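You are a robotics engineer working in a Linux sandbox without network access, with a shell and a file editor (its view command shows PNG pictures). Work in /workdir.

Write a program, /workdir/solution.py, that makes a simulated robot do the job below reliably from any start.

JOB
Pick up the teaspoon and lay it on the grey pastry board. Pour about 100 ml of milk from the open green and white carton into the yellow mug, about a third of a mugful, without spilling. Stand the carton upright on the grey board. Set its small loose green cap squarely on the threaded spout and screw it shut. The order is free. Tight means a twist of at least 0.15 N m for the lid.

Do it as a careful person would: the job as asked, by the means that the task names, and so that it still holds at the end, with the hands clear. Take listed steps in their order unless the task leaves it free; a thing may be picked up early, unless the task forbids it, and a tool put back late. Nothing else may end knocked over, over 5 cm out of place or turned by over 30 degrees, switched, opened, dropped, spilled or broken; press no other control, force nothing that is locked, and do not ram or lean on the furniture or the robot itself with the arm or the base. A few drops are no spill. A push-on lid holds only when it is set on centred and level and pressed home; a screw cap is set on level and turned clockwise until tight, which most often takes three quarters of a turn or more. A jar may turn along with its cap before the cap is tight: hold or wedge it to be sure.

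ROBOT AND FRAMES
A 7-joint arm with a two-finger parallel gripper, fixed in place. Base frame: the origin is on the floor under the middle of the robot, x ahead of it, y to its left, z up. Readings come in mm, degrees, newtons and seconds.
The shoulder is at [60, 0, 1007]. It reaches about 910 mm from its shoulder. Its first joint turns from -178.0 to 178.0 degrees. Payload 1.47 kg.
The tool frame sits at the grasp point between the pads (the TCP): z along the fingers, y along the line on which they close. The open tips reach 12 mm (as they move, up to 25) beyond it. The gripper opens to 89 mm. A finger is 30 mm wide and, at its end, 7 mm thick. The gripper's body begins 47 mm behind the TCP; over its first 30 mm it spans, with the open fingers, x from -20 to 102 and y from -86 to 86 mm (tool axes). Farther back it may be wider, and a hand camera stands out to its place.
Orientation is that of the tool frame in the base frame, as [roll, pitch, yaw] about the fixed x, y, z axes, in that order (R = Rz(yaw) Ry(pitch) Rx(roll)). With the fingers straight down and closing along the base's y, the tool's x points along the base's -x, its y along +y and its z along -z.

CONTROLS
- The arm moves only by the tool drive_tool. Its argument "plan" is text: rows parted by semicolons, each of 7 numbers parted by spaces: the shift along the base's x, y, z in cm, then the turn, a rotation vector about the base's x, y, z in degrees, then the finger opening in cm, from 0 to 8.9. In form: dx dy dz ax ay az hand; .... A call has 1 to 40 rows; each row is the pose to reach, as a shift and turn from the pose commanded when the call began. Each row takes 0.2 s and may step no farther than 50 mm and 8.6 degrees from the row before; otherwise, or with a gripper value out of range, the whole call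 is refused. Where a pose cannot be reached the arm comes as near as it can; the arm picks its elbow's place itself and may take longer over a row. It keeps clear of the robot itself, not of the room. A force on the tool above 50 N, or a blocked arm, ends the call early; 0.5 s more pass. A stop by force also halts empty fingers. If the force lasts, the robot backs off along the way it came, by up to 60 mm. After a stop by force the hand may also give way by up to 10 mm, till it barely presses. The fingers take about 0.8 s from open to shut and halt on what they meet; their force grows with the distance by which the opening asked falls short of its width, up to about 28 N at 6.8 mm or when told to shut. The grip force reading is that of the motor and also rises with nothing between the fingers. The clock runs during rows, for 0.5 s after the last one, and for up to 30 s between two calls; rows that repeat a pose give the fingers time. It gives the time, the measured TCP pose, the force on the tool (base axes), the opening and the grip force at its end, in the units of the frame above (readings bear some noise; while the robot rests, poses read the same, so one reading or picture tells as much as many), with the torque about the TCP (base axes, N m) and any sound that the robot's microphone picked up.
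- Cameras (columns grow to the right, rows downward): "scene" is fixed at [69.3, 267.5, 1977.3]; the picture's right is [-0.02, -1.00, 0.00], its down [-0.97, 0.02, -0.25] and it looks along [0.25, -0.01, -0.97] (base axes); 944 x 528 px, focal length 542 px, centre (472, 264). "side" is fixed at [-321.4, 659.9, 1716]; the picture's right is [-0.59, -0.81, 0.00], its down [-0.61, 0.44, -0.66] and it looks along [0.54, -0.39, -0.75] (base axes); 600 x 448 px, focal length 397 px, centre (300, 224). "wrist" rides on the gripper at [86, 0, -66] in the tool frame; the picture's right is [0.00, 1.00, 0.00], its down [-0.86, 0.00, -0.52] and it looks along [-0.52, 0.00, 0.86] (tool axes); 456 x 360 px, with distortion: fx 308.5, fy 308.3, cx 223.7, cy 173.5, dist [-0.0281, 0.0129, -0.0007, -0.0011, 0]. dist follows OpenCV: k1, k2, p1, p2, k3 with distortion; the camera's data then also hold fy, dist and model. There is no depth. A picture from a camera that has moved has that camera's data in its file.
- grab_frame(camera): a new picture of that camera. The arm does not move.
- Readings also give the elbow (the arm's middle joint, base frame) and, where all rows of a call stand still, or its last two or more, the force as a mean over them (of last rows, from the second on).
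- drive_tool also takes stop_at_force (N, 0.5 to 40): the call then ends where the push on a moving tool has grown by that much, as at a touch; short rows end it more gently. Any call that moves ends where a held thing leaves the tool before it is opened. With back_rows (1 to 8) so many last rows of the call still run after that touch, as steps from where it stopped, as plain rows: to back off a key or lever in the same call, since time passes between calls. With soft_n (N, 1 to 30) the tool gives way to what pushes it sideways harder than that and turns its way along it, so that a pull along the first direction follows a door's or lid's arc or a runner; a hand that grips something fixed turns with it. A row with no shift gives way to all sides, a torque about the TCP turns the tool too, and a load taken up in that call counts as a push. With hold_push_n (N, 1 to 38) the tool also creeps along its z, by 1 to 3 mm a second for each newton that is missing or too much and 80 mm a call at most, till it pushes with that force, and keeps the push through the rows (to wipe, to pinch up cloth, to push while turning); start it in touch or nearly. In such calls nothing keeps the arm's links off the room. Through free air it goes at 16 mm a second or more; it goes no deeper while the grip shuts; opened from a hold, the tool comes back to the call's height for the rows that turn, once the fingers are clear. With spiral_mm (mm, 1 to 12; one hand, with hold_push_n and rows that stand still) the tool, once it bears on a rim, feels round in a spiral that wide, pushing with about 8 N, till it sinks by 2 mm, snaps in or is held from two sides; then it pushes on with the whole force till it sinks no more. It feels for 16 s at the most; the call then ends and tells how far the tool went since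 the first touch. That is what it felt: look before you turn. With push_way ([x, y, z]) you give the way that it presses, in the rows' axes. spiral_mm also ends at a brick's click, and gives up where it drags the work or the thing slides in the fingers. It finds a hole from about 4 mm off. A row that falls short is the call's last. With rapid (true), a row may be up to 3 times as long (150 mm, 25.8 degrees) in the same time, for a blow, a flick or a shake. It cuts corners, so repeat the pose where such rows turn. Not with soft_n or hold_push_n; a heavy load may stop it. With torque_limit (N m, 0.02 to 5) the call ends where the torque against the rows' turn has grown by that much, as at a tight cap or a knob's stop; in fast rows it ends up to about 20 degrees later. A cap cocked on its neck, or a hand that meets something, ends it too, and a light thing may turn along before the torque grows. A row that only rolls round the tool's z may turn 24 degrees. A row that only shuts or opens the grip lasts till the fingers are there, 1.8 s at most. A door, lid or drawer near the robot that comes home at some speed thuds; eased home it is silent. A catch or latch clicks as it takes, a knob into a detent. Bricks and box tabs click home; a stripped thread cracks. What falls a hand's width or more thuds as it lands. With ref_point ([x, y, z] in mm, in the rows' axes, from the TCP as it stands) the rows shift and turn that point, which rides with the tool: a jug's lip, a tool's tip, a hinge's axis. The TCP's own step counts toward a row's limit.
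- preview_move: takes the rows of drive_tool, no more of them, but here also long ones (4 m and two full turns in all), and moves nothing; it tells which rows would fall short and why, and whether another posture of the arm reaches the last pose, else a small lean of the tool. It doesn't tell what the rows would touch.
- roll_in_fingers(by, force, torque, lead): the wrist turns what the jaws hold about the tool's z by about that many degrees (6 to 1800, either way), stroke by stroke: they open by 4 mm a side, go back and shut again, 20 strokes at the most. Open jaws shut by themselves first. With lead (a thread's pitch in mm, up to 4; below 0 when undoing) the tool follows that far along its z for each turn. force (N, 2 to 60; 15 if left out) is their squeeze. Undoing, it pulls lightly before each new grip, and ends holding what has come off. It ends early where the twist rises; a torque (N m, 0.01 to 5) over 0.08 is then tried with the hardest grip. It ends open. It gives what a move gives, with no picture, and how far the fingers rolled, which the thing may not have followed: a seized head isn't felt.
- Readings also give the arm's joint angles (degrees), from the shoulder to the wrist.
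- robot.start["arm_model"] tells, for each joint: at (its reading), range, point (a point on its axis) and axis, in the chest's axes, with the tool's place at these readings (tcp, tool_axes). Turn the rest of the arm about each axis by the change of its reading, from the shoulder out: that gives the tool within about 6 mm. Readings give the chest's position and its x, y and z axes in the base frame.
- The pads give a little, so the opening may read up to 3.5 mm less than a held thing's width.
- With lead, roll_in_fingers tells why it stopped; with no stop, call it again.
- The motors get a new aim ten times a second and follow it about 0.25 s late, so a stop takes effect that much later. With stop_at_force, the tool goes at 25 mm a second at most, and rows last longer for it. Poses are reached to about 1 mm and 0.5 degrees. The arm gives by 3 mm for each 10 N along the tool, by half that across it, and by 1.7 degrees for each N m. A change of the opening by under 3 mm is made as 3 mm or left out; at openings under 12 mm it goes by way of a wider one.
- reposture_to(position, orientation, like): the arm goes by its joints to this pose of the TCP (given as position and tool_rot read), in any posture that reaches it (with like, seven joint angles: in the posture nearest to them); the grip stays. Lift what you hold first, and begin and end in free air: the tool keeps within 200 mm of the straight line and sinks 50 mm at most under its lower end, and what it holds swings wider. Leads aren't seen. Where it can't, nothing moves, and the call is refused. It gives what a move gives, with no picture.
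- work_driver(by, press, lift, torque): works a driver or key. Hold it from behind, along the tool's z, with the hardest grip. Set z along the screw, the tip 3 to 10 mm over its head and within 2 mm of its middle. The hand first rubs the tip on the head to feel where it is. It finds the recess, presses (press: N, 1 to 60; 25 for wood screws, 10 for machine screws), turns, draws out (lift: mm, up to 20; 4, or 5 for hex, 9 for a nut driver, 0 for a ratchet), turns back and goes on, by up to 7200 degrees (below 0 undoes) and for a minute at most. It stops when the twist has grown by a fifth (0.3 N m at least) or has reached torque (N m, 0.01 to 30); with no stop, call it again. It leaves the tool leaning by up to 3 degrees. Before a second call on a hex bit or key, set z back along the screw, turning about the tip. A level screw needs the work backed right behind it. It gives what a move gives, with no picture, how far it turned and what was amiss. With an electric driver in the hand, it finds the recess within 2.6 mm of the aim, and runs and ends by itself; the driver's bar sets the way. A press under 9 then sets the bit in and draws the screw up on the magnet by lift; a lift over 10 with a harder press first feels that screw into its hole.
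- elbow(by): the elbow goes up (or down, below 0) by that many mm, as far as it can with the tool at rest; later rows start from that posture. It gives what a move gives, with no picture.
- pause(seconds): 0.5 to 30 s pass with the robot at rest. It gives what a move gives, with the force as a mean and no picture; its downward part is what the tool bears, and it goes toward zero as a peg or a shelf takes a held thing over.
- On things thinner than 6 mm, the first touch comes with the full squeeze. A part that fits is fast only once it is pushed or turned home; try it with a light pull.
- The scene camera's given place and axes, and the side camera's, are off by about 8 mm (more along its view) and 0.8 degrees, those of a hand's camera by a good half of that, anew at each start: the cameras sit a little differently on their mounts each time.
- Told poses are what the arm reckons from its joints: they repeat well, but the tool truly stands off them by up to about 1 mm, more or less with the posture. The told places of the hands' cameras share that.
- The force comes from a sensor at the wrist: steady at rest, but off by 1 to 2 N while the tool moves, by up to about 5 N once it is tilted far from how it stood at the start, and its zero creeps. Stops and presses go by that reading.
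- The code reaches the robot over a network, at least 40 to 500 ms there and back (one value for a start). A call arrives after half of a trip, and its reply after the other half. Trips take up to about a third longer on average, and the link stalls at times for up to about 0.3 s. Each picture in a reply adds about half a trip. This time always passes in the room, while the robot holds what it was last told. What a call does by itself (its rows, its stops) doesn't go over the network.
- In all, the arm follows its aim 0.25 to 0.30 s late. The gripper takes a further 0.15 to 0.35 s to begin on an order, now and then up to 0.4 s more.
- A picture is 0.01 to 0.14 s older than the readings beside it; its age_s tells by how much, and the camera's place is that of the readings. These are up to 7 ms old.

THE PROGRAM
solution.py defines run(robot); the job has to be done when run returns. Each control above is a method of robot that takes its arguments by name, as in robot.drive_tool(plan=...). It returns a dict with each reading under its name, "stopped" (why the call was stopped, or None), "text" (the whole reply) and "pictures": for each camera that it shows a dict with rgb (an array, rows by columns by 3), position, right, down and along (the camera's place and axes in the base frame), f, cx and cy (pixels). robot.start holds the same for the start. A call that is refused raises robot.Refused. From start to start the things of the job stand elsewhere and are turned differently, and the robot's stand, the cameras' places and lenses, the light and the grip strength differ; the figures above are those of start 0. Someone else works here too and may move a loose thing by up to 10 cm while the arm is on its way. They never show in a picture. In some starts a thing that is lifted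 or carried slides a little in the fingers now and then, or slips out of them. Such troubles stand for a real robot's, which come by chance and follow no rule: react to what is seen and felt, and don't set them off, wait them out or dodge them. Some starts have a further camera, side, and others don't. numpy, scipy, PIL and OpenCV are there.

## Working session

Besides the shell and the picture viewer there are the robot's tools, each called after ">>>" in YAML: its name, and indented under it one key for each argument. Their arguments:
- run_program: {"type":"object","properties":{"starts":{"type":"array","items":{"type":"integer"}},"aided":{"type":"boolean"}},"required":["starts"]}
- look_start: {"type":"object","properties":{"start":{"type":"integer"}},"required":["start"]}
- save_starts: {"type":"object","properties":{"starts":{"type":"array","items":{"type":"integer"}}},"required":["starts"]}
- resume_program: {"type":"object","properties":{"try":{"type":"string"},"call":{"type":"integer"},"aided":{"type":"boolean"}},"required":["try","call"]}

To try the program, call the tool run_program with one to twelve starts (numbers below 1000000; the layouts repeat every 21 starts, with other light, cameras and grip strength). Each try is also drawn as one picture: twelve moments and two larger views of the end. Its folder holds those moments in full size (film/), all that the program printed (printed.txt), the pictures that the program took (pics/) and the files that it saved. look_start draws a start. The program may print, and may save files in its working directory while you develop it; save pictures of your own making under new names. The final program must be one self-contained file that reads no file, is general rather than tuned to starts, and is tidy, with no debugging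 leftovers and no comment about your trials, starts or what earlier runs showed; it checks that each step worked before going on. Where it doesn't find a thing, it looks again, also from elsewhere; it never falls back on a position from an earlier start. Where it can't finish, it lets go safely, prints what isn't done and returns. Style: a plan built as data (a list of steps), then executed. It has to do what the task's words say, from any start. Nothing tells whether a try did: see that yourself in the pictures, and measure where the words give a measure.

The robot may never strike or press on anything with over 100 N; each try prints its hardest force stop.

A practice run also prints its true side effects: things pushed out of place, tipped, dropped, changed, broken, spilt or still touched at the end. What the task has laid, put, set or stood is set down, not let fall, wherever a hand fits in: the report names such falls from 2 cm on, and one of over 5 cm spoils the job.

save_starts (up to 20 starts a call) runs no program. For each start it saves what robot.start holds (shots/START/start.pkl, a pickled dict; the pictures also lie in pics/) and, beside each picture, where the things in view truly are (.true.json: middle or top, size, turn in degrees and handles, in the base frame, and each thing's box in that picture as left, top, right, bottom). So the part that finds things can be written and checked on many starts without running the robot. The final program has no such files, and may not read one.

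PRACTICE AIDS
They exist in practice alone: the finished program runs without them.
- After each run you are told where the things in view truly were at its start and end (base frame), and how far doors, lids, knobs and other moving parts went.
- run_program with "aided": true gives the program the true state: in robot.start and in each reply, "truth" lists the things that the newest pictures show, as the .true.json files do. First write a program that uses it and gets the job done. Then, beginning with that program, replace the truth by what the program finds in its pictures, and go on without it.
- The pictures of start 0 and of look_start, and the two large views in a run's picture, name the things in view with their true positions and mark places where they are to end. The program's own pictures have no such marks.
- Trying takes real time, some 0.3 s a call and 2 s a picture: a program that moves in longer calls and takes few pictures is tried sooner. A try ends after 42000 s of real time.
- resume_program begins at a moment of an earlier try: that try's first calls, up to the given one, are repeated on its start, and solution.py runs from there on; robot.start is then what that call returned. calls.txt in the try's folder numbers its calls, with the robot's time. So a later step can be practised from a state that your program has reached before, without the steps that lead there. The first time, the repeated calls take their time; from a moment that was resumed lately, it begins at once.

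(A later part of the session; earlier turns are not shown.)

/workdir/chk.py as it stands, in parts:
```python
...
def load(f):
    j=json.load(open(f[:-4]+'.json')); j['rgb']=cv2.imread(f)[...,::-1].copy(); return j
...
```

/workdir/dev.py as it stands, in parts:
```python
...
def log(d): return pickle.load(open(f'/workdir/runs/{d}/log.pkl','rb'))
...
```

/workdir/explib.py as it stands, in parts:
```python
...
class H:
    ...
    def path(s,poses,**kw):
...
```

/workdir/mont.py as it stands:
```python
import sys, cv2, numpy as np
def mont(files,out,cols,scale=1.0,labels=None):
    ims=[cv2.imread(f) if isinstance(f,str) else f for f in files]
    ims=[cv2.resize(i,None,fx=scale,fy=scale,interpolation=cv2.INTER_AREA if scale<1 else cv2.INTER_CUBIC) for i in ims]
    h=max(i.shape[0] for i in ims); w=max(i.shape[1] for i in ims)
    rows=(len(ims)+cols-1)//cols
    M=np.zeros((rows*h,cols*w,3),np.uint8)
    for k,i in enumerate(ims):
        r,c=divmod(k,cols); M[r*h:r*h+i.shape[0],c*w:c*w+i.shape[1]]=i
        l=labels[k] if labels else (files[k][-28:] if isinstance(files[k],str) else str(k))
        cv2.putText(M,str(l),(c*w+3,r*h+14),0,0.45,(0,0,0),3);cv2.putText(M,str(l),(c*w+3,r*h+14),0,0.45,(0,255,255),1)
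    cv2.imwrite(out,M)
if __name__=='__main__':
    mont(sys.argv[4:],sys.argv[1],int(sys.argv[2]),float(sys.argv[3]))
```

>>> run_program:
  starts: [153,154,155,156,157,158,159,171]
  aided: true

```text
start 153: the program ran to its end; ended at 711 s after 379 calls; force stops 0; side effects: none; picture: runs/036_start153/film.png
truly, at the start (base frame, mm): teaspoon middle [597.0, 174.0, 935.0], turned -45.0 degrees; pastry board middle [240.0, 446.0, 848.0], turned -45.0 degrees; milk carton middle [460.0, 208.0, 961.0], turned 30.0 degrees; mug middle [611.0, 160.0, 887.0], turned -45.0 degrees
truly, at the end (base frame, mm): teaspoon middle [193.0, 499.0, 859.0], turned -45.0 degrees; pastry board middle [240.0, 446.0, 848.0], turned -45.0 degrees; milk carton middle [337.0, 324.0, 968.0], turned 72.0 degrees; mug middle [611.0, 160.0, 887.0], turned -45.0 degrees; bread box lid middle [509.0, 530.0, 983.0], turned to -0.0 degrees (shut 0.0, open 92.0); bread box middle [509.0, 531.0, 902.0], turned -45.0 degrees; slice of bread middle [551.0, 487.0, 856.0]; lid middle [474.0, 92.0, 850.0], turned -45.0 degrees; wine cart drawer middle [404.0, 375.0, 754.0], slid to 0.0 (shut 0.0, open 328.0); slice of bread middle [452.0, 586.0, 856.0]; oil bottle middle [326.0, 685.0, 989.0], turned -53.0 degrees
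truly, parts that move: bread box lid turns from 0 (shut) to 92 (open) degrees: -0 at the start, -0 to -0 on the way, -0 at the end; wine cart drawer slides from 0 (shut) to 328 (open) mm: 0 at the start, 0 to 0 on the way, 0 at the end
WEIGH [405, 407, 411, 406, 399, 396, 407, 401, 403]
pour the milk: the carton has slid too far in the fingers
milk in the mug: about 93 ml
   milk [98.  93.5]
CORR [2.18, 1.35, -3.85, -0.09, 0.76, 0.22]
WEIGH [330, 324, 314, 317, 324, 326, 312, 315, 308]
all done

start 154: the program ran to its end; ended at 626 s after 350 calls; force stops 0; side effects: none; picture: runs/036_start154/film.png
truly, at the start (base frame, mm): teaspoon middle [597.0, 174.0, 935.0], turned -45.0 degrees; pastry board middle [240.0, 446.0, 848.0], turned -45.0 degrees; milk carton middle [439.0, 172.0, 961.0], turned -120.0 degrees; mug middle [611.0, 160.0, 887.0], turned -45.0 degrees; bread box lid middle [509.0, 530.0, 983.0], turned to -0.0 degrees (shut 0.0, open 92.0); bread box middle [509.0, 531.0, 902.0], turned -45.0 degrees; lid middle [474.0, 92.0, 850.0], turned -45.0 degrees; slice of bread middle [551.0, 487.0, 856.0]
truly, at the end (base frame, mm): teaspoon middle [194.0, 504.0, 859.0], turned -48.0 degrees; pastry board middle [240.0, 446.0, 848.0], turned -45.0 degrees; milk carton middle [329.0, 332.0, 968.0], turned -115.0 degrees; mug middle [611.0, 160.0, 887.0], turned -45.0 degrees; bread box lid middle [509.0, 530.0, 983.0], turned to -0.0 degrees (shut 0.0, open 92.0); bread box middle [509.0, 531.0, 902.0], turned -45.0 degrees; slice of bread middle [551.0, 487.0, 856.0]; wine cart drawer middle [404.0, 375.0, 754.0], slid to 0.0 (shut 0.0, open 328.0); oil bottle middle [326.0, 685.0, 989.0], turned -53.0 degrees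; lid middle [474.0, 92.0, 850.0], turned -45.0 degrees; slice of bread middle [452.0, 586.0, 856.0]
truly, parts that move: bread box lid turns from 0 (shut) to 92 (open) degrees: -0 at the start, -0 to -0 on the way, -0 at the end; wine cart drawer slides from 0 (shut) to 328 (open) mm: 0 at the start, 0 to 0 on the way, 0 at the end
WEIGH [411, 438, 441, 414, 418, 475, 433, 421, 419]
milk in the mug: about 88 ml
   milk [98.  87.9]
CORR [-0.46, -2.84, 1.71, -0.06, -0.05, 0.21]
WEIGH [332, 328, 345, 314, 372, 311, 363, 345, 320]
all done

start 155: the program ran to its end; ended at 646 s after 353 calls; force stops 0; side effects: none; picture: runs/036_start155/film.png
truly, at the start (base frame, mm): teaspoon middle [633.0, 209.0, 935.0], turned -45.0 degrees; pastry board middle [276.0, 481.0, 848.0], turned -45.0 degrees; milk carton middle [479.0, 218.0, 961.0], turned 151.0 degrees; mug middle [646.0, 196.0, 887.0], turned -45.0 degrees
truly, at the end (base frame, mm): teaspoon middle [235.0, 535.0, 859.0], turned -49.0 degrees; pastry board middle [276.0, 481.0, 848.0], turned -45.0 degrees; milk carton middle [366.0, 364.0, 968.0], turned 70.0 degrees; mug middle [646.0, 196.0, 887.0], turned -45.0 degrees; bread box lid middle [544.0, 566.0, 983.0], turned to -0.0 degrees (shut 0.0, open 92.0); bread box middle [544.0, 566.0, 902.0], turned -45.0 degrees; slice of bread middle [586.0, 523.0, 856.0]; wine cart drawer middle [440.0, 410.0, 754.0], slid to 0.0 (shut 0.0, open 328.0); lid middle [509.0, 127.0, 850.0], turned -45.0 degrees; oil bottle middle [361.0, 721.0, 989.0], turned -53.0 degrees; slice of bread middle [487.0, 622.0, 856.0]
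truly, parts that move: bread box lid turns from 0 (shut) to 92 (open) degrees: -0 at the start, -0 to -0 on the way, -0 at the end; wine cart drawer slides from 0 (shut) to 328 (open) mm: 0 at the start, 0 to 0 on the way, 0 at the end
WEIGH [404, 411, 404, 409, 409, -246, 395, 405, 415]
milk in the mug: about 93 ml
   milk [98.  92.5]
CORR [-3.75, -0.23, 0.23, -0.26, -0.09, 0.16]
WEIGH [308, 315, 325, 313, 314, 320, 309, 315, 315]
all done

start 156: the program ran to its end; ended at 729 s after 345 calls; force stops 0; side effects: none; picture: runs/036_start156/film.png
truly, at the start (base frame, mm): teaspoon middle [597.0, 174.0, 935.0], turned -45.0 degrees; pastry board middle [240.0, 446.0, 848.0], turned -45.0 degrees; milk carton middle [453.0, 207.0, 961.0], turned -19.0 degrees; mug middle [611.0, 160.0, 887.0], turned -45.0 degrees
truly, at the end (base frame, mm): teaspoon middle [201.0, 502.0, 859.0], turned -49.0 degrees; pastry board middle [240.0, 446.0, 848.0], turned -45.0 degrees; milk carton middle [333.0, 336.0, 968.0], turned -111.0 degrees; mug middle [611.0, 160.0, 887.0], turned -45.0 degrees; bread box lid middle [509.0, 530.0, 983.0], turned to -0.0 degrees (shut 0.0, open 92.0); bread box middle [509.0, 531.0, 902.0], turned -45.0 degrees; slice of bread middle [551.0, 487.0, 856.0]; oil bottle middle [326.0, 685.0, 989.0], turned -53.0 degrees; wine cart drawer middle [404.0, 375.0, 754.0], slid to 0.0 (shut 0.0, open 328.0); slice of bread middle [452.0, 586.0, 856.0]; lid middle [474.0, 92.0, 850.0], turned -45.0 degrees
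truly, parts that move: bread box lid turns from 0 (shut) to 92 (open) degrees: -0 at the start, -0 to -0 on the way, -0 at the end; wine cart drawer slides from 0 (shut) to 328 (open) mm: 0 at the start, 0 to 0 on the way, 0 at the end
WEIGH [406, 394, 400, 404, 412, 400, 417, 422, 442]
milk in the mug: about 93 ml
   milk [100.8  93.5]
CORR [-2.82, -5.3, -2.87, 0.1, 0.17, 0.14]
WEIGH [318, 308, 316, 346, 316, 339, 299, 327, 320]
all done

start 157: the program ran to its end; ended at 638 s after 358 calls; force stops 0; side effects: none; picture: runs/036_start157/film.png
truly, at the start (base frame, mm): teaspoon middle [597.0, 174.0, 935.0], turned -45.0 degrees; pastry board middle [240.0, 446.0, 848.0], turned -45.0 degrees; milk carton middle [628.0, 304.0, 961.0], turned 42.0 degrees; mug middle [611.0, 160.0, 887.0], turned -45.0 degrees
truly, at the end (base frame, mm): teaspoon middle [193.0, 499.0, 859.0], turned -46.0 degrees; pastry board middle [240.0, 446.0, 848.0], turned -45.0 degrees; milk carton middle [332.0, 335.0, 968.0], turned 69.0 degrees; mug middle [611.0, 160.0, 887.0], turned -45.0 degrees; bread box lid middle [509.0, 530.0, 983.0], turned to -0.0 degrees (shut 0.0, open 92.0); bread box middle [509.0, 531.0, 902.0], turned -45.0 degrees; slice of bread middle [551.0, 487.0, 856.0]; oil bottle middle [326.0, 685.0, 989.0], turned -53.0 degrees; wine cart drawer middle [404.0, 375.0, 754.0], slid to 0.0 (shut 0.0, open 328.0); slice of bread middle [452.0, 586.0, 856.0]; lid middle [474.0, 92.0, 850.0], turned -45.0 degrees
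truly, parts that move: bread box lid turns from 0 (shut) to 92 (open) degrees: -0 at the start, -0 to -0 on the way, -0 at the end; wine cart drawer slides from 0 (shut) to 328 (open) mm: 0 at the start, 0 to 0 on the way, 0 at the end
WEIGH [403, 391, 396, 416, 406, 402, 420, 420, 407]
milk in the mug: about 106 ml
   milk [102.7 105.6]
CORR [-0.93, -2.41, -0.86, 0.08, 0.04, 0.12]
WEIGH [342, 344, 278, 299, 332, 341, 322, 301, 276]
all done

start 158: the program ran to its end; ended at 763 s after 352 calls; force stops 0; side effects: none; picture: runs/036_start158/film.png
truly, at the start (base frame, mm): teaspoon middle [633.0, 138.0, 935.0], turned -45.0 degrees; pastry board middle [276.0, 410.0, 848.0], turned -45.0 degrees; milk carton middle [473.0, 162.0, 961.0], turned 131.0 degrees; mug middle [646.0, 125.0, 887.0], turned -45.0 degrees
truly, at the end (base frame, mm): teaspoon middle [229.0, 464.0, 859.0], turned -46.0 degrees; pastry board middle [276.0, 410.0, 848.0], turned -45.0 degrees; milk carton middle [376.0, 292.0, 968.0], turned 68.0 degrees; mug middle [646.0, 125.0, 887.0], turned -45.0 degrees; bread box lid middle [544.0, 495.0, 983.0], turned to -0.0 degrees (shut 0.0, open 92.0); bread box middle [544.0, 495.0, 902.0], turned -45.0 degrees; slice of bread middle [586.0, 452.0, 856.0]; lid middle [509.0, 57.0, 850.0], turned -45.0 degrees; wine cart drawer middle [440.0, 339.0, 754.0], slid to 0.0 (shut 0.0, open 328.0); slice of bread middle [487.0, 551.0, 856.0]; oil bottle middle [361.0, 650.0, 989.0], turned -53.0 degrees
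truly, parts that move: bread box lid turns from 0 (shut) to 92 (open) degrees: -0 at the start, -0 to -0 on the way, -0 at the end; wine cart drawer slides from 0 (shut) to 328 (open) mm: 0 at the start, 0 to 0 on the way, 0 at the end
WEIGH [438, 430, 392, 413, 400, 389, -249, 391, -249]
milk in the mug: about 95 ml
   milk [97.3 95.4]
CORR [-3.24, 0.08, -3.45, -0.15, 0.33, 0.78]
WEIGH [332, 310, 309, 325, 320, 330, 333, 324, 302]
all done

start 159: the program ran to its end; ended at 714 s after 401 calls; force stops 0; side effects: none; picture: runs/036_start159/film.png
truly, at the start (base frame, mm): teaspoon middle [597.0, 174.0, 935.0], turned -45.0 degrees; pastry board middle [240.0, 446.0, 848.0], turned -45.0 degrees; milk carton middle [624.0, 292.0, 961.0], turned -166.0 degrees; mug middle [611.0, 160.0, 887.0], turned -45.0 degrees
truly, at the end (base frame, mm): teaspoon middle [195.0, 497.0, 859.0], turned -44.0 degrees; pastry board middle [240.0, 446.0, 848.0], turned -45.0 degrees; milk carton middle [326.0, 333.0, 968.0], turned -105.0 degrees; mug middle [611.0, 160.0, 887.0], turned -45.0 degrees; bread box lid middle [509.0, 530.0, 983.0], turned to -0.0 degrees (shut 0.0, open 92.0); bread box middle [509.0, 531.0, 902.0], turned -45.0 degrees; slice of bread middle [551.0, 487.0, 856.0]; oil bottle middle [326.0, 685.0, 989.0], turned -53.0 degrees; wine cart drawer middle [404.0, 375.0, 754.0], slid to 0.0 (shut 0.0, open 328.0); lid middle [474.0, 92.0, 850.0], turned -45.0 degrees; slice of bread middle [452.0, 586.0, 856.0]
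truly, parts that move: bread box lid turns from 0 (shut) to 92 (open) degrees: -0 at the start, -0 to -0 on the way, -0 at the end; wine cart drawer slides from 0 (shut) to 328 (open) mm: 0 at the start, 0 to 0 on the way, 0 at the end
WEIGH [410, 409, 409, 402, 402, 416, 406, 416, 403]
milk in the mug: about 85 ml
pour the milk: there is too little milk in the mug
   milk [98.  85.1]
milk in the mug: about 85 ml
   milk [85.1 85.1]
milk in the mug: about 111 ml
   milk [100.8 111.2]
CORR [-3.68, -0.07, 2.1, 0.47, 0.38, 0.31]
WEIGH [297, 306, 311, 310, 321, 310, 306, 318, 305]
all done

start 171: the program ran to its end; ended at 772 s after 392 calls; force stops 0; side effects: none; picture: runs/036_start171/film.png
truly, at the start (base frame, mm): teaspoon middle [138.0, -562.0, 935.0], turned -135.0 degrees; pastry board middle [410.0, -205.0, 848.0], turned -135.0 degrees; milk carton middle [136.0, -419.0, 961.0], turned 149.0 degrees; mug middle [125.0, -575.0, 887.0], turned -135.0 degrees; bread box lid middle [495.0, -473.0, 983.0], turned to -0.0 degrees (shut 0.0, open 92.0)
truly, at the end (base frame, mm): teaspoon middle [462.0, -157.0, 859.0], turned -137.0 degrees; pastry board middle [410.0, -205.0, 848.0], turned -135.0 degrees; milk carton middle [291.0, -288.0, 968.0], turned 160.0 degrees; mug middle [125.0, -575.0, 887.0], turned -135.0 degrees; bread box lid middle [495.0, -473.0, 983.0], turned to -0.0 degrees (shut 0.0, open 92.0); bread box middle [495.0, -474.0, 902.0], turned -135.0 degrees; slice of bread middle [452.0, -516.0, 856.0]; wine cart drawer middle [339.0, -369.0, 754.0], slid to 0.0 (shut 0.0, open 328.0); lid middle [57.0, -438.0, 850.0], turned -135.0 degrees; oil bottle middle [650.0, -290.0, 989.0], turned -143.0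 degrees; slice of bread middle [551.0, -417.0, 856.0]
truly, parts that move: bread box lid turns from 0 (shut) to 92 (open) degrees: -0 at the start, -0 to -0 on the way, -0 at the end; wine cart drawer slides from 0 (shut) to 328 (open) mm: 0 at the start, 0 to 0 on the way, 0 at the end
  REFUSED 1 reposture_to unfold<locate_board it found no way there; nothing moved
weigh the hand did not get where it was sent (out of reach)
WEIGH [423, 442, 376, 400, 410, 424, 386, 420]
milk in the mug: about 84 ml
pour the milk: there is too little milk in the mug
   milk [98.  84.1]
milk in the mug: about 84 ml
   milk [84.1 84.1]
milk in the mug: about 91 ml
   milk [101.2  90.7]
CORR [-1.3, -1.35, 2.87, 0.05, -0.16, 0.14]
WEIGH [329, 331, 352, -35, 322, 343, 328, 306, 333]
all done
```

```bash
cd /workdir && cp final_v1.py solution.py && python3 - <<'E'
import re,glob,numpy as np
rows=[]
for f in sorted(glob.glob('runs/036_start*/printed.txt')):
    s=open(f).read(); W=[np.array(eval(x)) for x in re.findall(r'WEIGH (\[.*\])',s)]; W=[w[w>100] for w in W]
    lv=float(re.findall(r'about (\d+)',s)[-1]); d=W[0].mean()-W[1].mean(); se=np.hypot(*[w.std(ddof=1)/len(w)**.5 for w in W])
    rows.append((lv,d,se)); print(f[5:17],'full %.0f  level %.0f  weighed %.0f +- %.0f  diff %.0f'%(W[0].mean(),lv,d,se,d-lv))
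r=np.array(rows); w=1/(r[:,2]**2+16); print('mean level',r[:,0].mean(),'weighed',r[:,1].mean(),'wdiff',((r[:,1]-r[:,0])*w).sum()/w.sum(),1/w.sum()**.5)
E
```

```text
036_start153 full 404  level 93  weighed 85 +- 3  diff -8
036_start154 full 430  level 88  weighed 93 +- 10  diff 5
036_start155 full 406  level 93  weighed 92 +- 3  diff -1
036_start156 full 411  level 93  weighed 90 +- 7  diff -3
036_start157 full 407  level 106  weighed 92 +- 10  diff -14
036_start158 full 408  level 95  weighed 87 +- 8  diff -8
036_start159 full 408  level 111  weighed 99 +- 3  diff -12
036_start171 full 410  level 91  weighed 80 +- 9  diff -11
mean level 96.25 weighed 89.61483134920634 wdiff -6.787738108869078 2.361983289570654
```

```bash
cd /workdir; cat flowdata.py; cat t_f6.py; cat t_f8.py | head -40
```

```text
from dev import *
import os,re
LV={'023':{12:[117],20:[119],18:[128],0:[106],1:[113],2:[132],3:[95],5:[123],7:[99],8:[116]},'024':{23:[155],24:[159],25:[137],27:[133],30:[136],31:[158],32:[142],35:[155]},
'025':{26:[109],28:[92],29:[95],33:[104],34:[84],36:[66,36],40:[81,12.5]}}
def tilt_of(r):
    R=Rot.from_euler('xyz',r['tool_rot'],degrees=True).as_matrix(); return np.degrees(np.arctan2(np.hypot(*R[:2,0]),R[2,0]))
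def pours(d):
    L=log(d); idx=[k for k,l in enumerate(L) if re.search(r'(^|<)flow<',l['stack'])]; segs=[]
    for k in idx:
        if segs and k-segs[-1][-1]<4: segs[-1].append(k)
        else: segs.append([k])
    out=[]; last=0
    for i in segs:
        prev=[l['r'] for l in L[:i[0]] if 'position' in l['r']][-1]
        ev=[]
        for l in L[i[0]:i[-1]+1]:
            r=l['r']
            if l['k']=='drive_tool': ev.append(('tip',r['clock'],tilt_of(r),l['kw']['plan'].count(';')+1))
            elif l['k']=='pause': ev.append(('w',r['clock'],-r['mean force'][2]*99,l['kw']['seconds']))
        w=np.diff([-l['r']['mean force'][2] for l in L[last:i[0]] if l['k']=='pause'])[::2]; w=w[w>1.5]; last=i[-1]
        out.append(dict(t0=prev['clock'],a0=tilt_of(prev),ev=ev,w=w))
    return out
def load():
    D=[]
    for r in LV:
        for s,v in LV[r].items():
            d='%s_start%d'%(r,s)
            for k,(p,x) in enumerate(zip(pours(d),v)): p.update(name=d+'ab'[k],level=x); D.append(p)
    return D
if __name__=='__main__':
    D=load(); pickle.dump(D,open('v/flows.pkl','wb'))
    for p in D:
        if p['name'][:3]=='023': continue
        t0=p['ev'][0][1]; w0=p['ev'][1][2]
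        print(p['name'],p['level'],'w',p['w'].round(2).tolist(),'from %.1f@%.1f'%(p['a0'],p['t0']-t0),' '.join(('[%.1f@%.1f r%d]'%(e[2],e[1]-t0,e[3]) if e[0]=='tip' else '%.1f:%.0f'%(e[1]-t0,w0-e[2])) for e in p['ev']))
import pickle,numpy as np
import solution as S
D=pickle.load(open('v/flows.pkl','rb'))
def onset0(w): return np.interp((w-0.3)*99,[150,340,480,640,770,835,900],[95.8,89.8,85.2,80,75,70,60])
for off in (0,0.1,0.2):
    errs=[]
    for p in D:
        st=S.Stream(onset0(p['w'].mean())+off,p['t0'],p['a0'])
        for e in p['ev'][:-1]:
            if e[0]=='tip': st.tipped(e[1],e[2],e[3])
            else: v,q,h=st.weighed(e[1],e[2]/99)
        errs.append(v+q*(0.2*(p['ev'][-1][3]-4)+1)-p['level'])
    e=np.array(errs); print(off,e.mean().round(1),e.std().round(1),e[10:].round(0))
from t_f7 import *
kw=dict(K=8.0,G=30.5,P=3,lag=0.15,back=0.18)
F=[p for p in D if p['name'][-1]=='a']
O=np.array([replay(p,**kw,known=True)[0] for p in F])
top=np.array([p['w'][0] for p in F]); side=np.array([p['w'][-1] for p in F])
print('onset',O.mean(),O.std(),'top',top.mean(),top.std(),np.corrcoef(O,top)[0,1],'side',side.mean(),side.std(),np.corrcoef(O,side)[0,1],np.corrcoef(top,side)[0,1])
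for slope in (1,0.5,0.0):
  for pw in (0.15,0.4,1.0):
    for nz in (8,20):
        e=np.array([replay(p,**kw,off=0.15,pw=pw,nz=nz,slope=slope)-p['level'] for p in D])
        print(slope,pw,nz,'all %.1f sd %.1f | 023 %.1f | 024 %.1f |'%(e.mean(),e.std(),e[:10].std(),e[10:18].std()),e[18:].round(0))
```

```bash
cd /workdir && python3 - <<'E'
s=open('flowdata.py').read()
s=s.replace("40:[81,12.5]}}","40:[81,12.5]},\n'036':{153:[93.5],154:[88],155:[92.5],156:[93.5],157:[105.6],158:[95.4],159:[85,26],171:[84,6.6]}}")
s=s.replace("for l in L[last:i[0]] if l['k']=='pause']","for l in L[last:i[0]] if l['k']=='pause' and 'weigh_carton' not in l['stack']]")
s=s.replace("if p['name'][:3]=='023': continue","if p['name'][:3] in ('023','024'): continue")
open('flowdata.py','w').write(s)
E
python3 flowdata.py | cut -c1-330; for d in runs/034_start*/; do echo $d $(grep -c pause $d/calls.txt); done | tr '\n' ' '
```

```text
025_start26a 109 w [3.93, 4.76, 4.53] from 85.7@-3.1 [93.3@0.0 r6] 1.3:0 2.6:10 3.9:22 5.2:29 6.9:35 8.2:37 9.5:40 10.8:46 12.6:50 [94.7@14.2 r4] 15.5:87 16.7:94 [81.4@19.0 r7]
025_start28a 92 w [4.36, 4.06] from 86.0@-4.2 [94.1@0.0 r6] 1.2:0 2.5:19 3.7:33 5.0:44 [80.9@7.7 r10]
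025_start29a 95 w [4.26, 4.14] from 86.4@-4.2 [93.6@0.0 r6] 1.4:0 2.7:19 4.1:31 5.5:41 6.7:47 8.0:51 [81.3@11.0 r11]
025_start33a 104 w [4.1, 4.04, 4.19] from 86.7@-2.9 [94.5@0.0 r6] 1.2:0 2.4:17 3.6:29 4.8:37 6.0:45 7.2:50 8.4:56 [81.3@10.7 r8]
025_start34a 84 w [4.42, 4.27] from 85.8@-3.7 [93.6@0.0 r6] 1.1:0 2.2:12 3.4:25 4.5:34 7.3:49 8.4:57 [80.6@11.2 r10]
025_start36a 66 w [4.36, 3.98] from 86.2@-3.7 [94.3@0.0 r6] 1.2:0 2.3:22 [81.4@5.2 r10]
025_start36b 36 w [3.46] from 88.4@-3.8 [94.3@0.0 r6] 1.1:0 2.3:7 3.4:13 [81.1@5.7 r8]
025_start40a 81 w [4.3, 4.19] from 86.2@-2.7 [94.1@0.0 r6] 1.3:0 2.5:18 3.7:29 4.9:41 6.2:49 [80.8@8.1 r6]
025_start40b 12.5 w [3.4, 3.34] from 89.0@-4.2 [94.2@0.0 r6] 1.2:0 2.5:3 [80.9@5.0 r9]
036_start153a 93.5 w [4.06, 4.19, 4.08] from 86.8@-3.8 [94.5@0.0 r6] 1.1:0 2.3:18 3.4:31 4.6:40 5.8:49 7.0:54 [81.3@9.0 r7]
036_start154a 88 w [4.17, 4.08] from 86.6@-3.4 [94.1@0.0 r6] 1.1:0 2.2:17 3.3:31 4.3:41 5.4:47 6.5:55 [81.7@8.1 r5]
036_start155a 92.5 w [4.2, 4.16] from 86.2@-3.6 [94.1@0.0 r6] 1.1:0 2.2:12 3.3:24 4.3:30 6.7:43 7.8:51 8.8:56 9.9:59 [81.4@12.1 r8]
036_start156a 93.5 w [3.88, 4.02] from 87.3@-4.7 [94.7@0.0 r6] 1.4:0 2.7:21 4.1:36 5.4:49 [81.9@7.1 r4]
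036_start157a 105.6 w [4.28, 4.35] from 86.4@-3.6 [93.5@0.0 r6] 1.1:0 2.1:14 3.2:25 4.3:29 6.8:40 7.9:45 8.9:50 10.0:54 12.6:60 [94.6@14.1 r4] 15.1:53 16.2:56 [81.3@17.6 r4]
036_start158a 95.4 w [4.34, 4.37] from 85.8@-5.0 [93.4@0.0 r6] 1.5:0 2.8:14 4.3:24 5.7:34 9.2:48 10.6:50 12.0:53 13.4:57 14.8:59 16.2:61 [80.7@19.1 r9]
036_start159a 85 w [4.04, 4.24] from 86.4@-3.6 [94.5@0.0 r6] 1.1:0 2.2:18 3.3:32 4.3:42 [81.1@7.0 r10]
036_start159b 26 w [3.23] from 89.5@-3.4 [94.4@0.0 r6] 1.1:0 2.2:7 [81.3@3.6 r4]
036_start171a 84 w [4.46, 4.52] from 85.0@-4.5 [93.6@0.0 r6] 1.2:0 2.5:17 3.8:28 5.1:39 6.4:47 7.7:52 [79.7@9.9 r7]
036_start171b 6.6 w [3.62] from 88.0@-3.8 [93.2@0.0 r6] 1.4:0 2.7:7 [80.3@4.2 r4]
runs/034_start1000/ 15 runs/034_start1001/ 8 runs/034_start1002/ 14 runs/034_start1003/ 16 runs/034_start1004/ 13 runs/034_start1005/ 13 runs/034_start1006/ 7 runs/034_start1007/ 13 runs/034_start1008/ 10 runs/034_start1009/ 12 
```

```bash
cd /workdir && cat t_f7.py; cat > t_f9.py <<'E'
import pickle,numpy as np,sys
from scipy.optimize import minimize
from multiprocessing import Pool
D=pickle.load(open('v/flows.pkl','rb'))
TRUE={'036_start153a':86,'036_start155a':90}
for p in D: p['true']=TRUE.get(p['name'],p['level']-(6.5 if p['name'][-1]=='a' else 0))
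def onset0(w): return np.interp((w-0.3)*99,[150,340,480,640,770,835,900],[95.8,89.8,85.2,80,75,70,60])
def replay(p,K=0.172,P=3,G=30.7,lag=0.0,after=1.0,off=0.0,pw=0.4,nz=18,full=False):
    o0=onset0(p['w'].mean())+off; on=o0+np.linspace(-4,4,161); doubt=3*np.log1p((on-o0)**2/pw)
    V=np.zeros_like(on); st=dict(t=p['t0'],a=p['a0']); holds=[]
    q=lambda h: K*64*(h/4)**P
    def run(t,a):
        n=20; dt=max(t-st['t'],0)/n
        for x in np.linspace(st['a'],a,n):
            h=np.maximum(x-on-V/G,0); h2=np.maximum(h-q(h)*dt/2/G,0); V[:]+=q(h2)*dt
        st.update(t=t,a=a)
    for e in p['ev'][:-1]:
        if e[0]=='tip':
            run(e[1]-0.2+lag-0.17*e[3],st['a']); run(e[1]-0.2+lag-0.03*e[3],e[2]); holds.append([])
        else:
            run(e[1]-e[3]/2,st['a']); holds[-1].append(e[2]+V.copy())
    mis=doubt+sum(3*np.log1p((h-np.mean(h,0))**2/nz).sum(0) for h in holds if h)
    w=np.exp((mis.min()-mis)/2); v=np.average(V,weights=w); h=np.average(np.maximum(st['a']-on-V/G,0),weights=w)
    est=v+q(h)*(0.2*(p['ev'][-1][3]-4)+after)
    return (est,mis.min(),np.average(on,weights=w)-o0) if full else est
def one(a):
    P,K,lag=a
    R=np.array([replay(p,K=K,P=P,lag=lag,full=True) for p in D]); e=R[:,0]-[p['true'] for p in D]
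    new=np.array([p['name'][:3] in('025','036') and p['name'][-1]=='a' for p in D]); b=np.array([p['name'][-1]=='b' for p in D])
    return 'P %.1f K %.3f lag %.1f | misfit %.0f off %.2f | new %.1f sd %.1f | 023 %.1f sd %.1f | 024 %.1f sd %.1f | top %s'%(P,K,lag,R[:,1].sum(),R[:,2].mean(),e[new].mean(),e[new].std(),e[:10].mean(),e[:10].std(),e[10:18].mean(),e[10:18].std(),e[b].round(0))
if __name__=='__main__':
    with Pool(2) as pool:
        for s in pool.map(one,[(P,K,lag) for P in (1.5,2,2.5,3) for K in (0.14,0.172,0.21,0.26) for lag in (0,0.4)]): print(s)
E
time python3 t_f9.py
```

```text
import pickle, numpy as np, sys
from scipy.optimize import least_squares
np.set_printoptions(precision=2,suppress=True,linewidth=190)
D=pickle.load(open('v/flows.pkl','rb'))
def onset0(w): return np.interp((w-0.3)*99,[150,340,480,640,770,835,900],[95.8,89.8,85.2,80,75,70,60])
def curves(p,onsets,K,G,P,lag,tau,back):
    ks=[(p['t0'],p['a0'])]; a=p['a0']
    for j,e in enumerate(p['ev']):
        if e[0]=='tip':
            n=e[3] if j<len(p['ev'])-1 else 4
            d=lag if j==0 else (back if j==len(p['ev'])-1 else 0)
            ks+=[(e[1]-0.2-0.17*n+d,a),(e[1]-0.2-0.03*n+d,e[2])]; a=e[2]
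    ks=np.array(ks); dt=0.05; ts=np.arange(p['t0'],ks[-1,0]+1,dt); A=np.interp(ts,*ks.T)
    V=np.zeros((len(ts),len(onsets))); v=np.zeros(len(onsets)); q=v*0
    for i in range(len(ts)):
        h=np.maximum(A[i]-onsets-v/G,0); t=K*(h/3.5)**P
        q=np.minimum(t,q+(t-q)*dt/(tau+dt)); v=v+dt*q; V[i]=v
    return ts,V
def replay(p,K=7.37,G=30.7,P=3,lag=0,tau=0,back=0,off=0,pw=0.4,nz=8,slope=1,known=False):
    o=onset0(np.mean(p['w'])); top=p['name'][-1]=='b'
    o=(o if top else 88.25+slope*(o-88.25))+off; on=o+np.linspace(-3,3,241)
    ts,V=curves(p,on,K,G,P,lag,tau,back); holds=[]
    for e in p['ev']:
        if e[0]=='tip': holds.append([])
        else: holds[-1].append(e[2]+V[np.searchsorted(ts,e[1]-e[3]/2)])
    lik=sum(3*np.log1p((np.array(h)-np.mean(h,0))**2/nz).sum(0) for h in holds if h)
    if known:
        m=lik+((V[-1]-p['level'])/3)**2; i=m.argmin(); return on[i],m[i],o
    m=lik+3*np.log1p((on-o)**2/pw); w=np.exp((m.min()-m)/2)
    return np.average(V[-1],weights=w)
if __name__=='__main__':
    from scipy.optimize import minimize
    names=['K','G','P','lag','tau','back']
    def cost(x): return sum(replay(p,**dict(zip(names,[x[0],x[1]*10,x[2],x[3],abs(x[4]),x[5]])),known=True)[1] for p in D)
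    x0=np.array([7.37,3.07,3,0.2,0.2,0]); print(cost(np.array([7.37,3.07,3,0,0,0])))
    f=minimize(cost,x0,method='Nelder-Mead',options=dict(maxfev=400,initial_simplex=x0+np.vstack([np.zeros(6),np.diag([1,.2,.4,.3,.3,.3])])))
    print(f.x,f.fun); kw=dict(zip(names,[f.x[0],f.x[1]*10,f.x[2],f.x[3],abs(f.x[4]),f.x[5]]))
    for p in D:
        o,m,o0=replay(p,**kw,known=True); print(p['name'],p['level'],'onset %.2f prior %.2f misfit %.1f n %d old %.0f'%(o,o0,m,len(p['ev']),replay(p)-p['level']))
P 1.5 K 0.140 lag 0.0 | misfit 216 off 0.55 | new -0.7 sd 8.4 | 023 12.2 sd 7.4 | 024 -29.3 sd 7.8 | top [-3. 11. -7. 14.]
P 1.5 K 0.140 lag 0.4 | misfit 226 off 0.67 | new -5.7 sd 8.2 | 023 8.3 sd 7.6 | 024 -35.2 sd 8.0 | top [-5.  9. -9. 12.]
P 1.5 K 0.172 lag 0.0 | misfit 226 off 0.81 | new 2.2 sd 9.8 | 023 16.3 sd 8.5 | 024 -27.6 sd 7.3 | top [ 0. 14. -4. 17.]
P 1.5 K 0.172 lag 0.4 | misfit 243 off 0.95 | new -3.5 sd 9.5 | 023 11.3 sd 9.1 | 024 -34.0 sd 7.6 | top [-2. 12. -6. 15.]
P 1.5 K 0.210 lag 0.0 | misfit 244 off 1.04 | new 4.7 sd 11.1 | 023 19.0 sd 10.1 | 024 -24.6 sd 6.8 | top [ 3. 17. -1. 20.]
P 1.5 K 0.210 lag 0.4 | misfit 268 off 1.21 | new -1.9 sd 10.7 | 023 12.7 sd 10.9 | 024 -31.8 sd 7.1 | top [ 0. 14. -4. 18.]
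P 1.5 K 0.260 lag 0.0 | misfit 265 off 1.25 | new 7.3 sd 12.5 | 023 20.6 sd 11.8 | 024 -19.8 sd 6.0 | top [ 6. 19.  2. 24.]
P 1.5 K 0.260 lag 0.4 | misfit 293 off 1.47 | new -0.5 sd 12.0 | 023 12.7 sd 12.2 | 024 -28.3 sd 6.4 | top [ 2. 17. -1. 21.]
P 2.0 K 0.140 lag 0.0 | misfit 164 off 0.33 | new 1.9 sd 8.6 | 023 8.9 sd 7.2 | 024 -22.3 sd 6.8 | top [-5.  8. -9. 12.]
P 2.0 K 0.140 lag 0.4 | misfit 175 off 0.48 | new -4.1 sd 8.4 | 023 4.8 sd 7.3 | 024 -29.7 sd 6.9 | top [ -7.   6. -11.  10.]
P 2.0 K 0.172 lag 0.0 | misfit 169 off 0.52 | new 4.9 sd 9.7 | 023 12.9 sd 7.8 | 024 -18.6 sd 6.1 | top [-2. 10. -7. 14.]
P 2.0 K 0.172 lag 0.4 | misfit 189 off 0.69 | new -1.9 sd 9.5 | 023 8.1 sd 8.2 | 024 -27.2 sd 6.4 | top [-5.  8. -9. 12.]
P 2.0 K 0.210 lag 0.0 | misfit 182 off 0.67 | new 7.8 sd 10.8 | 023 16.1 sd 8.7 | 024 -13.8 sd 5.4 | top [ 1. 13. -4. 17.]
P 2.0 K 0.210 lag 0.4 | misfit 210 off 0.88 | new -0.1 sd 10.6 | 023 10.4 sd 9.5 | 024 -23.8 sd 5.8 | top [-2. 11. -6. 15.]
P 2.0 K 0.260 lag 0.0 | misfit 199 off 0.79 | new 11.2 sd 12.0 | 023 18.8 sd 9.9 | 024 -6.2 sd 4.9 | top [ 3. 15. -1. 20.]
P 2.0 K 0.260 lag 0.4 | misfit 235 off 1.05 | new 1.9 sd 11.6 | 023 11.9 sd 10.7 | 024 -18.5 sd 5.3 | top [-0. 13. -4. 17.]
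P 2.5 K 0.140 lag 0.0 | misfit 124 off 0.14 | new 5.3 sd 8.6 | 023 6.8 sd 7.3 | 024 -13.7 sd 6.6 | top [ -7.   5. -11.  10.]
P 2.5 K 0.140 lag 0.4 | misfit 136 off 0.31 | new -2.0 sd 8.5 | 023 2.6 sd 7.4 | 024 -22.2 sd 6.2 | top [ -9.   4. -12.   8.]
P 2.5 K 0.172 lag 0.0 | misfit 125 off 0.26 | new 8.5 sd 9.4 | 023 10.5 sd 7.7 | 024 -7.5 sd 6.0 | top [-4.  8. -9. 12.]
P 2.5 K 0.172 lag 0.4 | misfit 148 off 0.46 | new 0.3 sd 9.4 | 023 5.8 sd 8.0 | 024 -17.6 sd 5.6 | top [ -6.   6. -11.  10.]
P 2.5 K 0.210 lag 0.0 | misfit 131 off 0.34 | new 12.1 sd 10.3 | 023 13.7 sd 8.2 | 024 -0.0 sd 5.6 | top [-2. 10. -6. 14.]
P 2.5 K 0.210 lag 0.4 | misfit 165 off 0.58 | new 2.6 sd 10.3 | 023 8.3 sd 8.8 | 024 -11.8 sd 5.2 | top [-4.  8. -9. 12.]
P 2.5 K 0.260 lag 0.0 | misfit 141 off 0.40 | new 16.5 sd 11.2 | 023 16.8 sd 8.9 | 024 9.9 sd 5.6 | top [ 1. 12. -4. 17.]
P 2.5 K 0.260 lag 0.4 | misfit 186 off 0.69 | new 5.2 sd 11.2 | 023 10.4 sd 9.8 | 024 -3.4 sd 5.2 | top [-2. 10. -6. 15.]
P 3.0 K 0.140 lag 0.0 | misfit 106 off -0.05 | new 9.5 sd 8.4 | 023 5.6 sd 7.5 | 024 -4.9 sd 6.9 | top [ -8.   4. -12.   9.]
P 3.0 K 0.140 lag 0.4 | misfit 111 off 0.14 | new 0.6 sd 8.4 | 023 1.2 sd 7.6 | 024 -13.6 sd 6.4 | top [-10.   2. -14.   7.]
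P 3.0 K 0.172 lag 0.0 | misfit 104 off 0.02 | new 13.3 sd 9.0 | 023 8.9 sd 7.8 | 024 2.8 sd 6.5 | top [ -5.   6. -10.  11.]
P 3.0 K 0.172 lag 0.4 | misfit 118 off 0.24 | new 3.2 sd 9.1 | 023 4.2 sd 8.1 | 024 -7.0 sd 6.1 | top [ -8.   4. -12.   9.]
P 3.0 K 0.210 lag 0.0 | misfit 110 off 0.07 | new 17.6 sd 9.6 | 023 12.0 sd 8.1 | 024 11.3 sd 6.3 | top [-3.  7. -8. 13.]
P 3.0 K 0.210 lag 0.4 | misfit 131 off 0.32 | new 6.1 sd 9.8 | 023 6.7 sd 8.6 | 024 0.6 sd 6.0 | top [ -6.   6. -10.  11.]
P 3.0 K 0.260 lag 0.0 | misfit 123 off 0.09 | new 23.0 sd 10.1 | 023 15.0 sd 8.5 | 024 21.5 sd 6.0 | top [-1. 10. -6. 15.]
P 3.0 K 0.260 lag 0.4 | misfit 148 off 0.38 | new 9.8 sd 10.5 | 023 9.0 sd 9.3 | 024 10.0 sd 6.1 | top [-4.  7. -8. 13.]
real	0m3.349s
user	0m6.079s
sys	0m0.101s
```

```bash
cd /workdir && python3 - <<'E'
from dev import *
L=log('036_start171')
for i,l in enumerate(L[:135]):
    r=l['r']
    if 'position' in r and (i<26 or 'hover' in l['stack'] or 'rise' in l['stack'] or r['stopped'] or 'short' in r['text']) and l['k']!='pause':
        print(l['n'],l['stack'][:42],np.array(r['position']),np.array(r['joint angles']).round(),(r['stopped'] or '')[:40], 'SHORT' if 'short' in r['text'] else '')
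E
```

```text
1 move<rise<locate_board [ 327.3 -215.2 1279.8] [-33. -11.  -5.  75.  -1. 116. 142.]  
2 move<unfold<locate_board [ 319.6 -196.1 1271.7] [ -6. -44. -10. 112. -24.  85.  32.]  
4 move<travel<look<survey [ 104.4 -464.3 1223.5] [  1. -51. -52. 100. -36.  81.  -9.]  
6 move<travel<look<survey [ 141.8 -531.4 1223.1] [  8. -54. -60. 102. -41.  62.  -8.]  
8 move<travel<look<survey [  75.3 -518.7 1191.5] [  32.  -12. -103.   78.  -26.   92.   61.]  
10 travel<look<survey [  74.8 -518.9 1230. ] [  44.  -18. -107.   65.  -33.  102.   62.]  
11 unfold<travel<look<survey [ 236.4 -433.4 1230. ] [ -81.   10.   12.   60.    3.  111. -101.]  
12 move<travel<look<survey [ 235.8 -433.4 1176. ] [ -81.    4.   11.   78.    4.  100. -103.]  
14 move<travel<hover_over_carton<stand_carton [ 136.2 -418.2 1149.9] [-115.  -33.   34.  121.   -1.   64.   40.]  
16 move<stand_carton [ 136.8 -419.3 1150. ] [-115.  -33.   34.  121.   -1.   63.   40.]  
17 move<stand_carton [ 135.4 -418.7 1041.9] [-115.  -34.   38.  138.   -0.   46.   44.]  
19 hold_still<grip<stand_carton [ 135.5 -418.8 1042.5] [-115.  -34.   38.  138.   -0.   46.   44.]  
20 move<stand_carton [ 135.7 -419.  1111.9] [-115.  -34.   35.  128.   -0.   57.   40.]  
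22 move<stand_carton [ 287.4 -292.5 1112.5] [-102.  -47.   45.  126.    8.   72.   52.]  
23 move<release_carton_top<let_go<stand_carto [ 287.  -292.5 1089. ] [-102.  -49.   47.  130.   10.   69.   53.]  
24 lower_to_touch<set_down<release_carton_top [ 287.  -293.3 1055.6] [-101.  -49.   49.  135.   10.   64.   54.] stopped in row 11: the force on the tool 
25 lower_to_touch<set_down<release_carton_top [ 286.9 -293.5 1055.7] [-101.  -48.   49.  135.   10.   64.   54.] stopped in row 2: the force on the tool  
26 hold_still<grip<release_carton_top<let_go< [ 286.9 -293.5 1055.7] [-101.  -48.   49.  135.   10.   64.   55.]  
27 move<rise<let_go<stand_carton [ 286.1 -292.9 1150. ] [-103.  -46.   43.  120.    7.   77.   51.]  
28 move<travel<hover_over_carton<stand_carton [ 288.  -292.9 1150.4] [-44. -41. -11. 132.   7.  62. -30.]  
39 move<rise<travel<lay_spoon [ 136.5 -548.  1149.7] [ -69.   22.  -19.   59.    7.  100. -132.]  
43 lower_to_touch<set_down<release_small<let_ [ 462.6 -159.   877.9] [-31.   0.  10. 132.   0.  48. -66.] stopped in row 13: the force on the tool 
45 move<rise<let_go<lay_spoon [ 462.5 -158.6 1150.1] [-29.  -7.   7.  94.   1.  93. -66.]  
48 move<rise<let_go [ 425.3 -144.6 1150.4] [-49. -42.  18. 132.  21.  59. -16.]  
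49 move<travel<hover_over_carton<weigh_carton [ 372.9 -199.3 1149.7] [-56. -45.  13. 134.  23.  62. -27.]  SHORT
51 move<travel<hover_over_carton<weigh_carton [ 285.4 -291.2 1150.6] [-60. -40.  -1. 131.  18.  65. -40.]  
63 move<rise<weigh_carton [ 285.3 -290.9 1150.5] [-58. -41.  -2. 132.  16.  64. -38.]  
64 move<travel<hover_over_carton<weigh_carton [ 286.3 -290.5 1149.1] [-58. -40.  -2. 132.  16.  64. -38.]  
76 move<rise<weigh_carton [ 285.9 -290.8 1150.5] [-58. -41.  -2. 132.  17.  64. -38.]  
77 move<travel<hover_over_carton<weigh_carton [ 285.6 -290.8 1149.6] [-58. -41.  -2. 132.  16.  64. -38.]  
89 move<rise<weigh_carton [ 286.2 -290.4 1150.6] [-58. -41.  -2. 132.  17.  64. -39.]  
90 move<travel<hover_over_carton<weigh_carton [ 286.4 -290.6 1150.7] [-58. -40.  -3. 131.  17.  65. -39.]  
102 move<rise<weigh_carton [ 285.6 -290.  1150.1] [-58. -40.  -2. 132.  17.  65. -39.]  
103 move<travel<hover_over_carton<weigh_carton [ 285.6 -290.  1149.7] [-58. -40.  -3. 132.  17.  65. -40.]  
115 move<rise<weigh_carton [ 285.5 -290.2 1150.2] [-57. -41.  -3. 132.  16.  64. -39.]  
116 move<travel<hover_over_carton<weigh_carton [ 286.3 -289.9 1149.6] [-57. -40.  -3. 132.  16.  65. -38.]  
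128 move<rise<weigh_carton [ 287.3 -291.1 1150.2] [-57. -40.  -4. 131.  16.  65. -40.]  
129 move<travel<hover_over_carton<weigh_carton [ 287.3 -291.  1150.3] [-57. -40.  -4. 131.  16.  65. -40.]  
```

```bash
cd /workdir && python3 - <<'E'
from dev import *
L=log('036_start171')
for l in L[44:52]:
    r=l['r']
    if 'position' in r: print(l['n'],l['stack'][:42],np.array(r['position']),np.array(r['tool_rot']),np.array(r['joint angles']).round(),r['elbow'])
l=L[48]; print(l['kw']['plan'][-200:]); print(l['r']['text'][:700])
import os,collections
c=collections.Counter()
for d in sorted(glob.glob('runs/0[23]*_start*')):
    if not os.path.exists(d+'/log.pkl'): continue
    for l in log(d[5:]):
        if isinstance(l,dict) and 'short' in l['r'].get('text','') and l['k']=='drive_tool' and int(d[5:8])>=25: print(d[5:],l['n'],l['stack'][:70],l['r']['text'][:0])
E
```

```text
45 move<rise<let_go<lay_spoon [ 462.5 -158.6 1150.1] [-179.9    0.    44. ] [-29.  -7.   7.  94.   1.  93. -66.] [79.1, -3.2, 1304.1]
46 move<travel<look<sight_spoon<check_spoon<l [ 425.8 -143.7  985.5] [-179.8  -30.8  -21.7] [-39. -38.  18. 157.  23.  29. -16.] [-37.9, 99.8, 1269.9]
48 move<rise<let_go [ 425.3 -144.6 1150.4] [-179.8  -30.9  -21.6] [-49. -42.  18. 132.  21.  59. -16.] [-32.1, 131.2, 1258.0]
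49 move<travel<hover_over_carton<weigh_carton [ 372.9 -199.3 1149.7] [-179.9  -30.8  -23.6] [-56. -45.  13. 134.  23.  62. -27.] [-25.0, 149.2, 1251.1]
50 hold_still<grip<weigh_carton [ 372.9 -199.3 1149.8] [-180.   -30.9  -23.5] [-56. -45.  13. 134.  23.  62. -27.] [-25.0, 149.2, 1251.1]
51 move<travel<hover_over_carton<weigh_carton [ 285.4 -291.2 1150.6] [-179.9  -30.   -25.8] [-60. -40.  -1. 131.  18.  65. -40.] [-15.1, 130.1, 1264.0]
8.900; -9.641 -10.102 -0.028 0.135 0.619 -3.112 8.900; -11.903 -12.472 -0.034 0.171 0.763 -3.842 8.900; -13.415 -14.056 -0.038 0.196 0.860 -4.330 8.900; -13.946 -14.612 -0.040 0.205 0.893 -4.501 8.900
clock: 121.7
position: [372.9, -199.3, 1149.7]
tool_rot: [-179.9, -30.8, -23.6]
wrist_force: [-0.5, -0.2, 0.6]
ft_torque: [0.04, -0.01, 0.01]
gripper_width: 88.7
gripper_force: 0.0
joint angles: [-56.4, -44.9, 12.9, 134.2, 22.7, 62.0, -27.1]
elbow: [-25.0, 149.2, 1251.1]
out of reach, approached as far as the arm can: row 4 (row 4: the arm would meet the robot's body; short by 24.0 mm and 1.0 degrees)
joints allow a turn about the tool's z of: [0.0, -10.0]
chest position: [0.1, 0.1, 1006.8]
chest axes: [[1.0, 0.0, 0.0], [0.0, 1.0, 0.0], [0.0, 0.0, 1.0]]
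036_start171 49 move<travel<hover_over_carton<weigh_carton 
```

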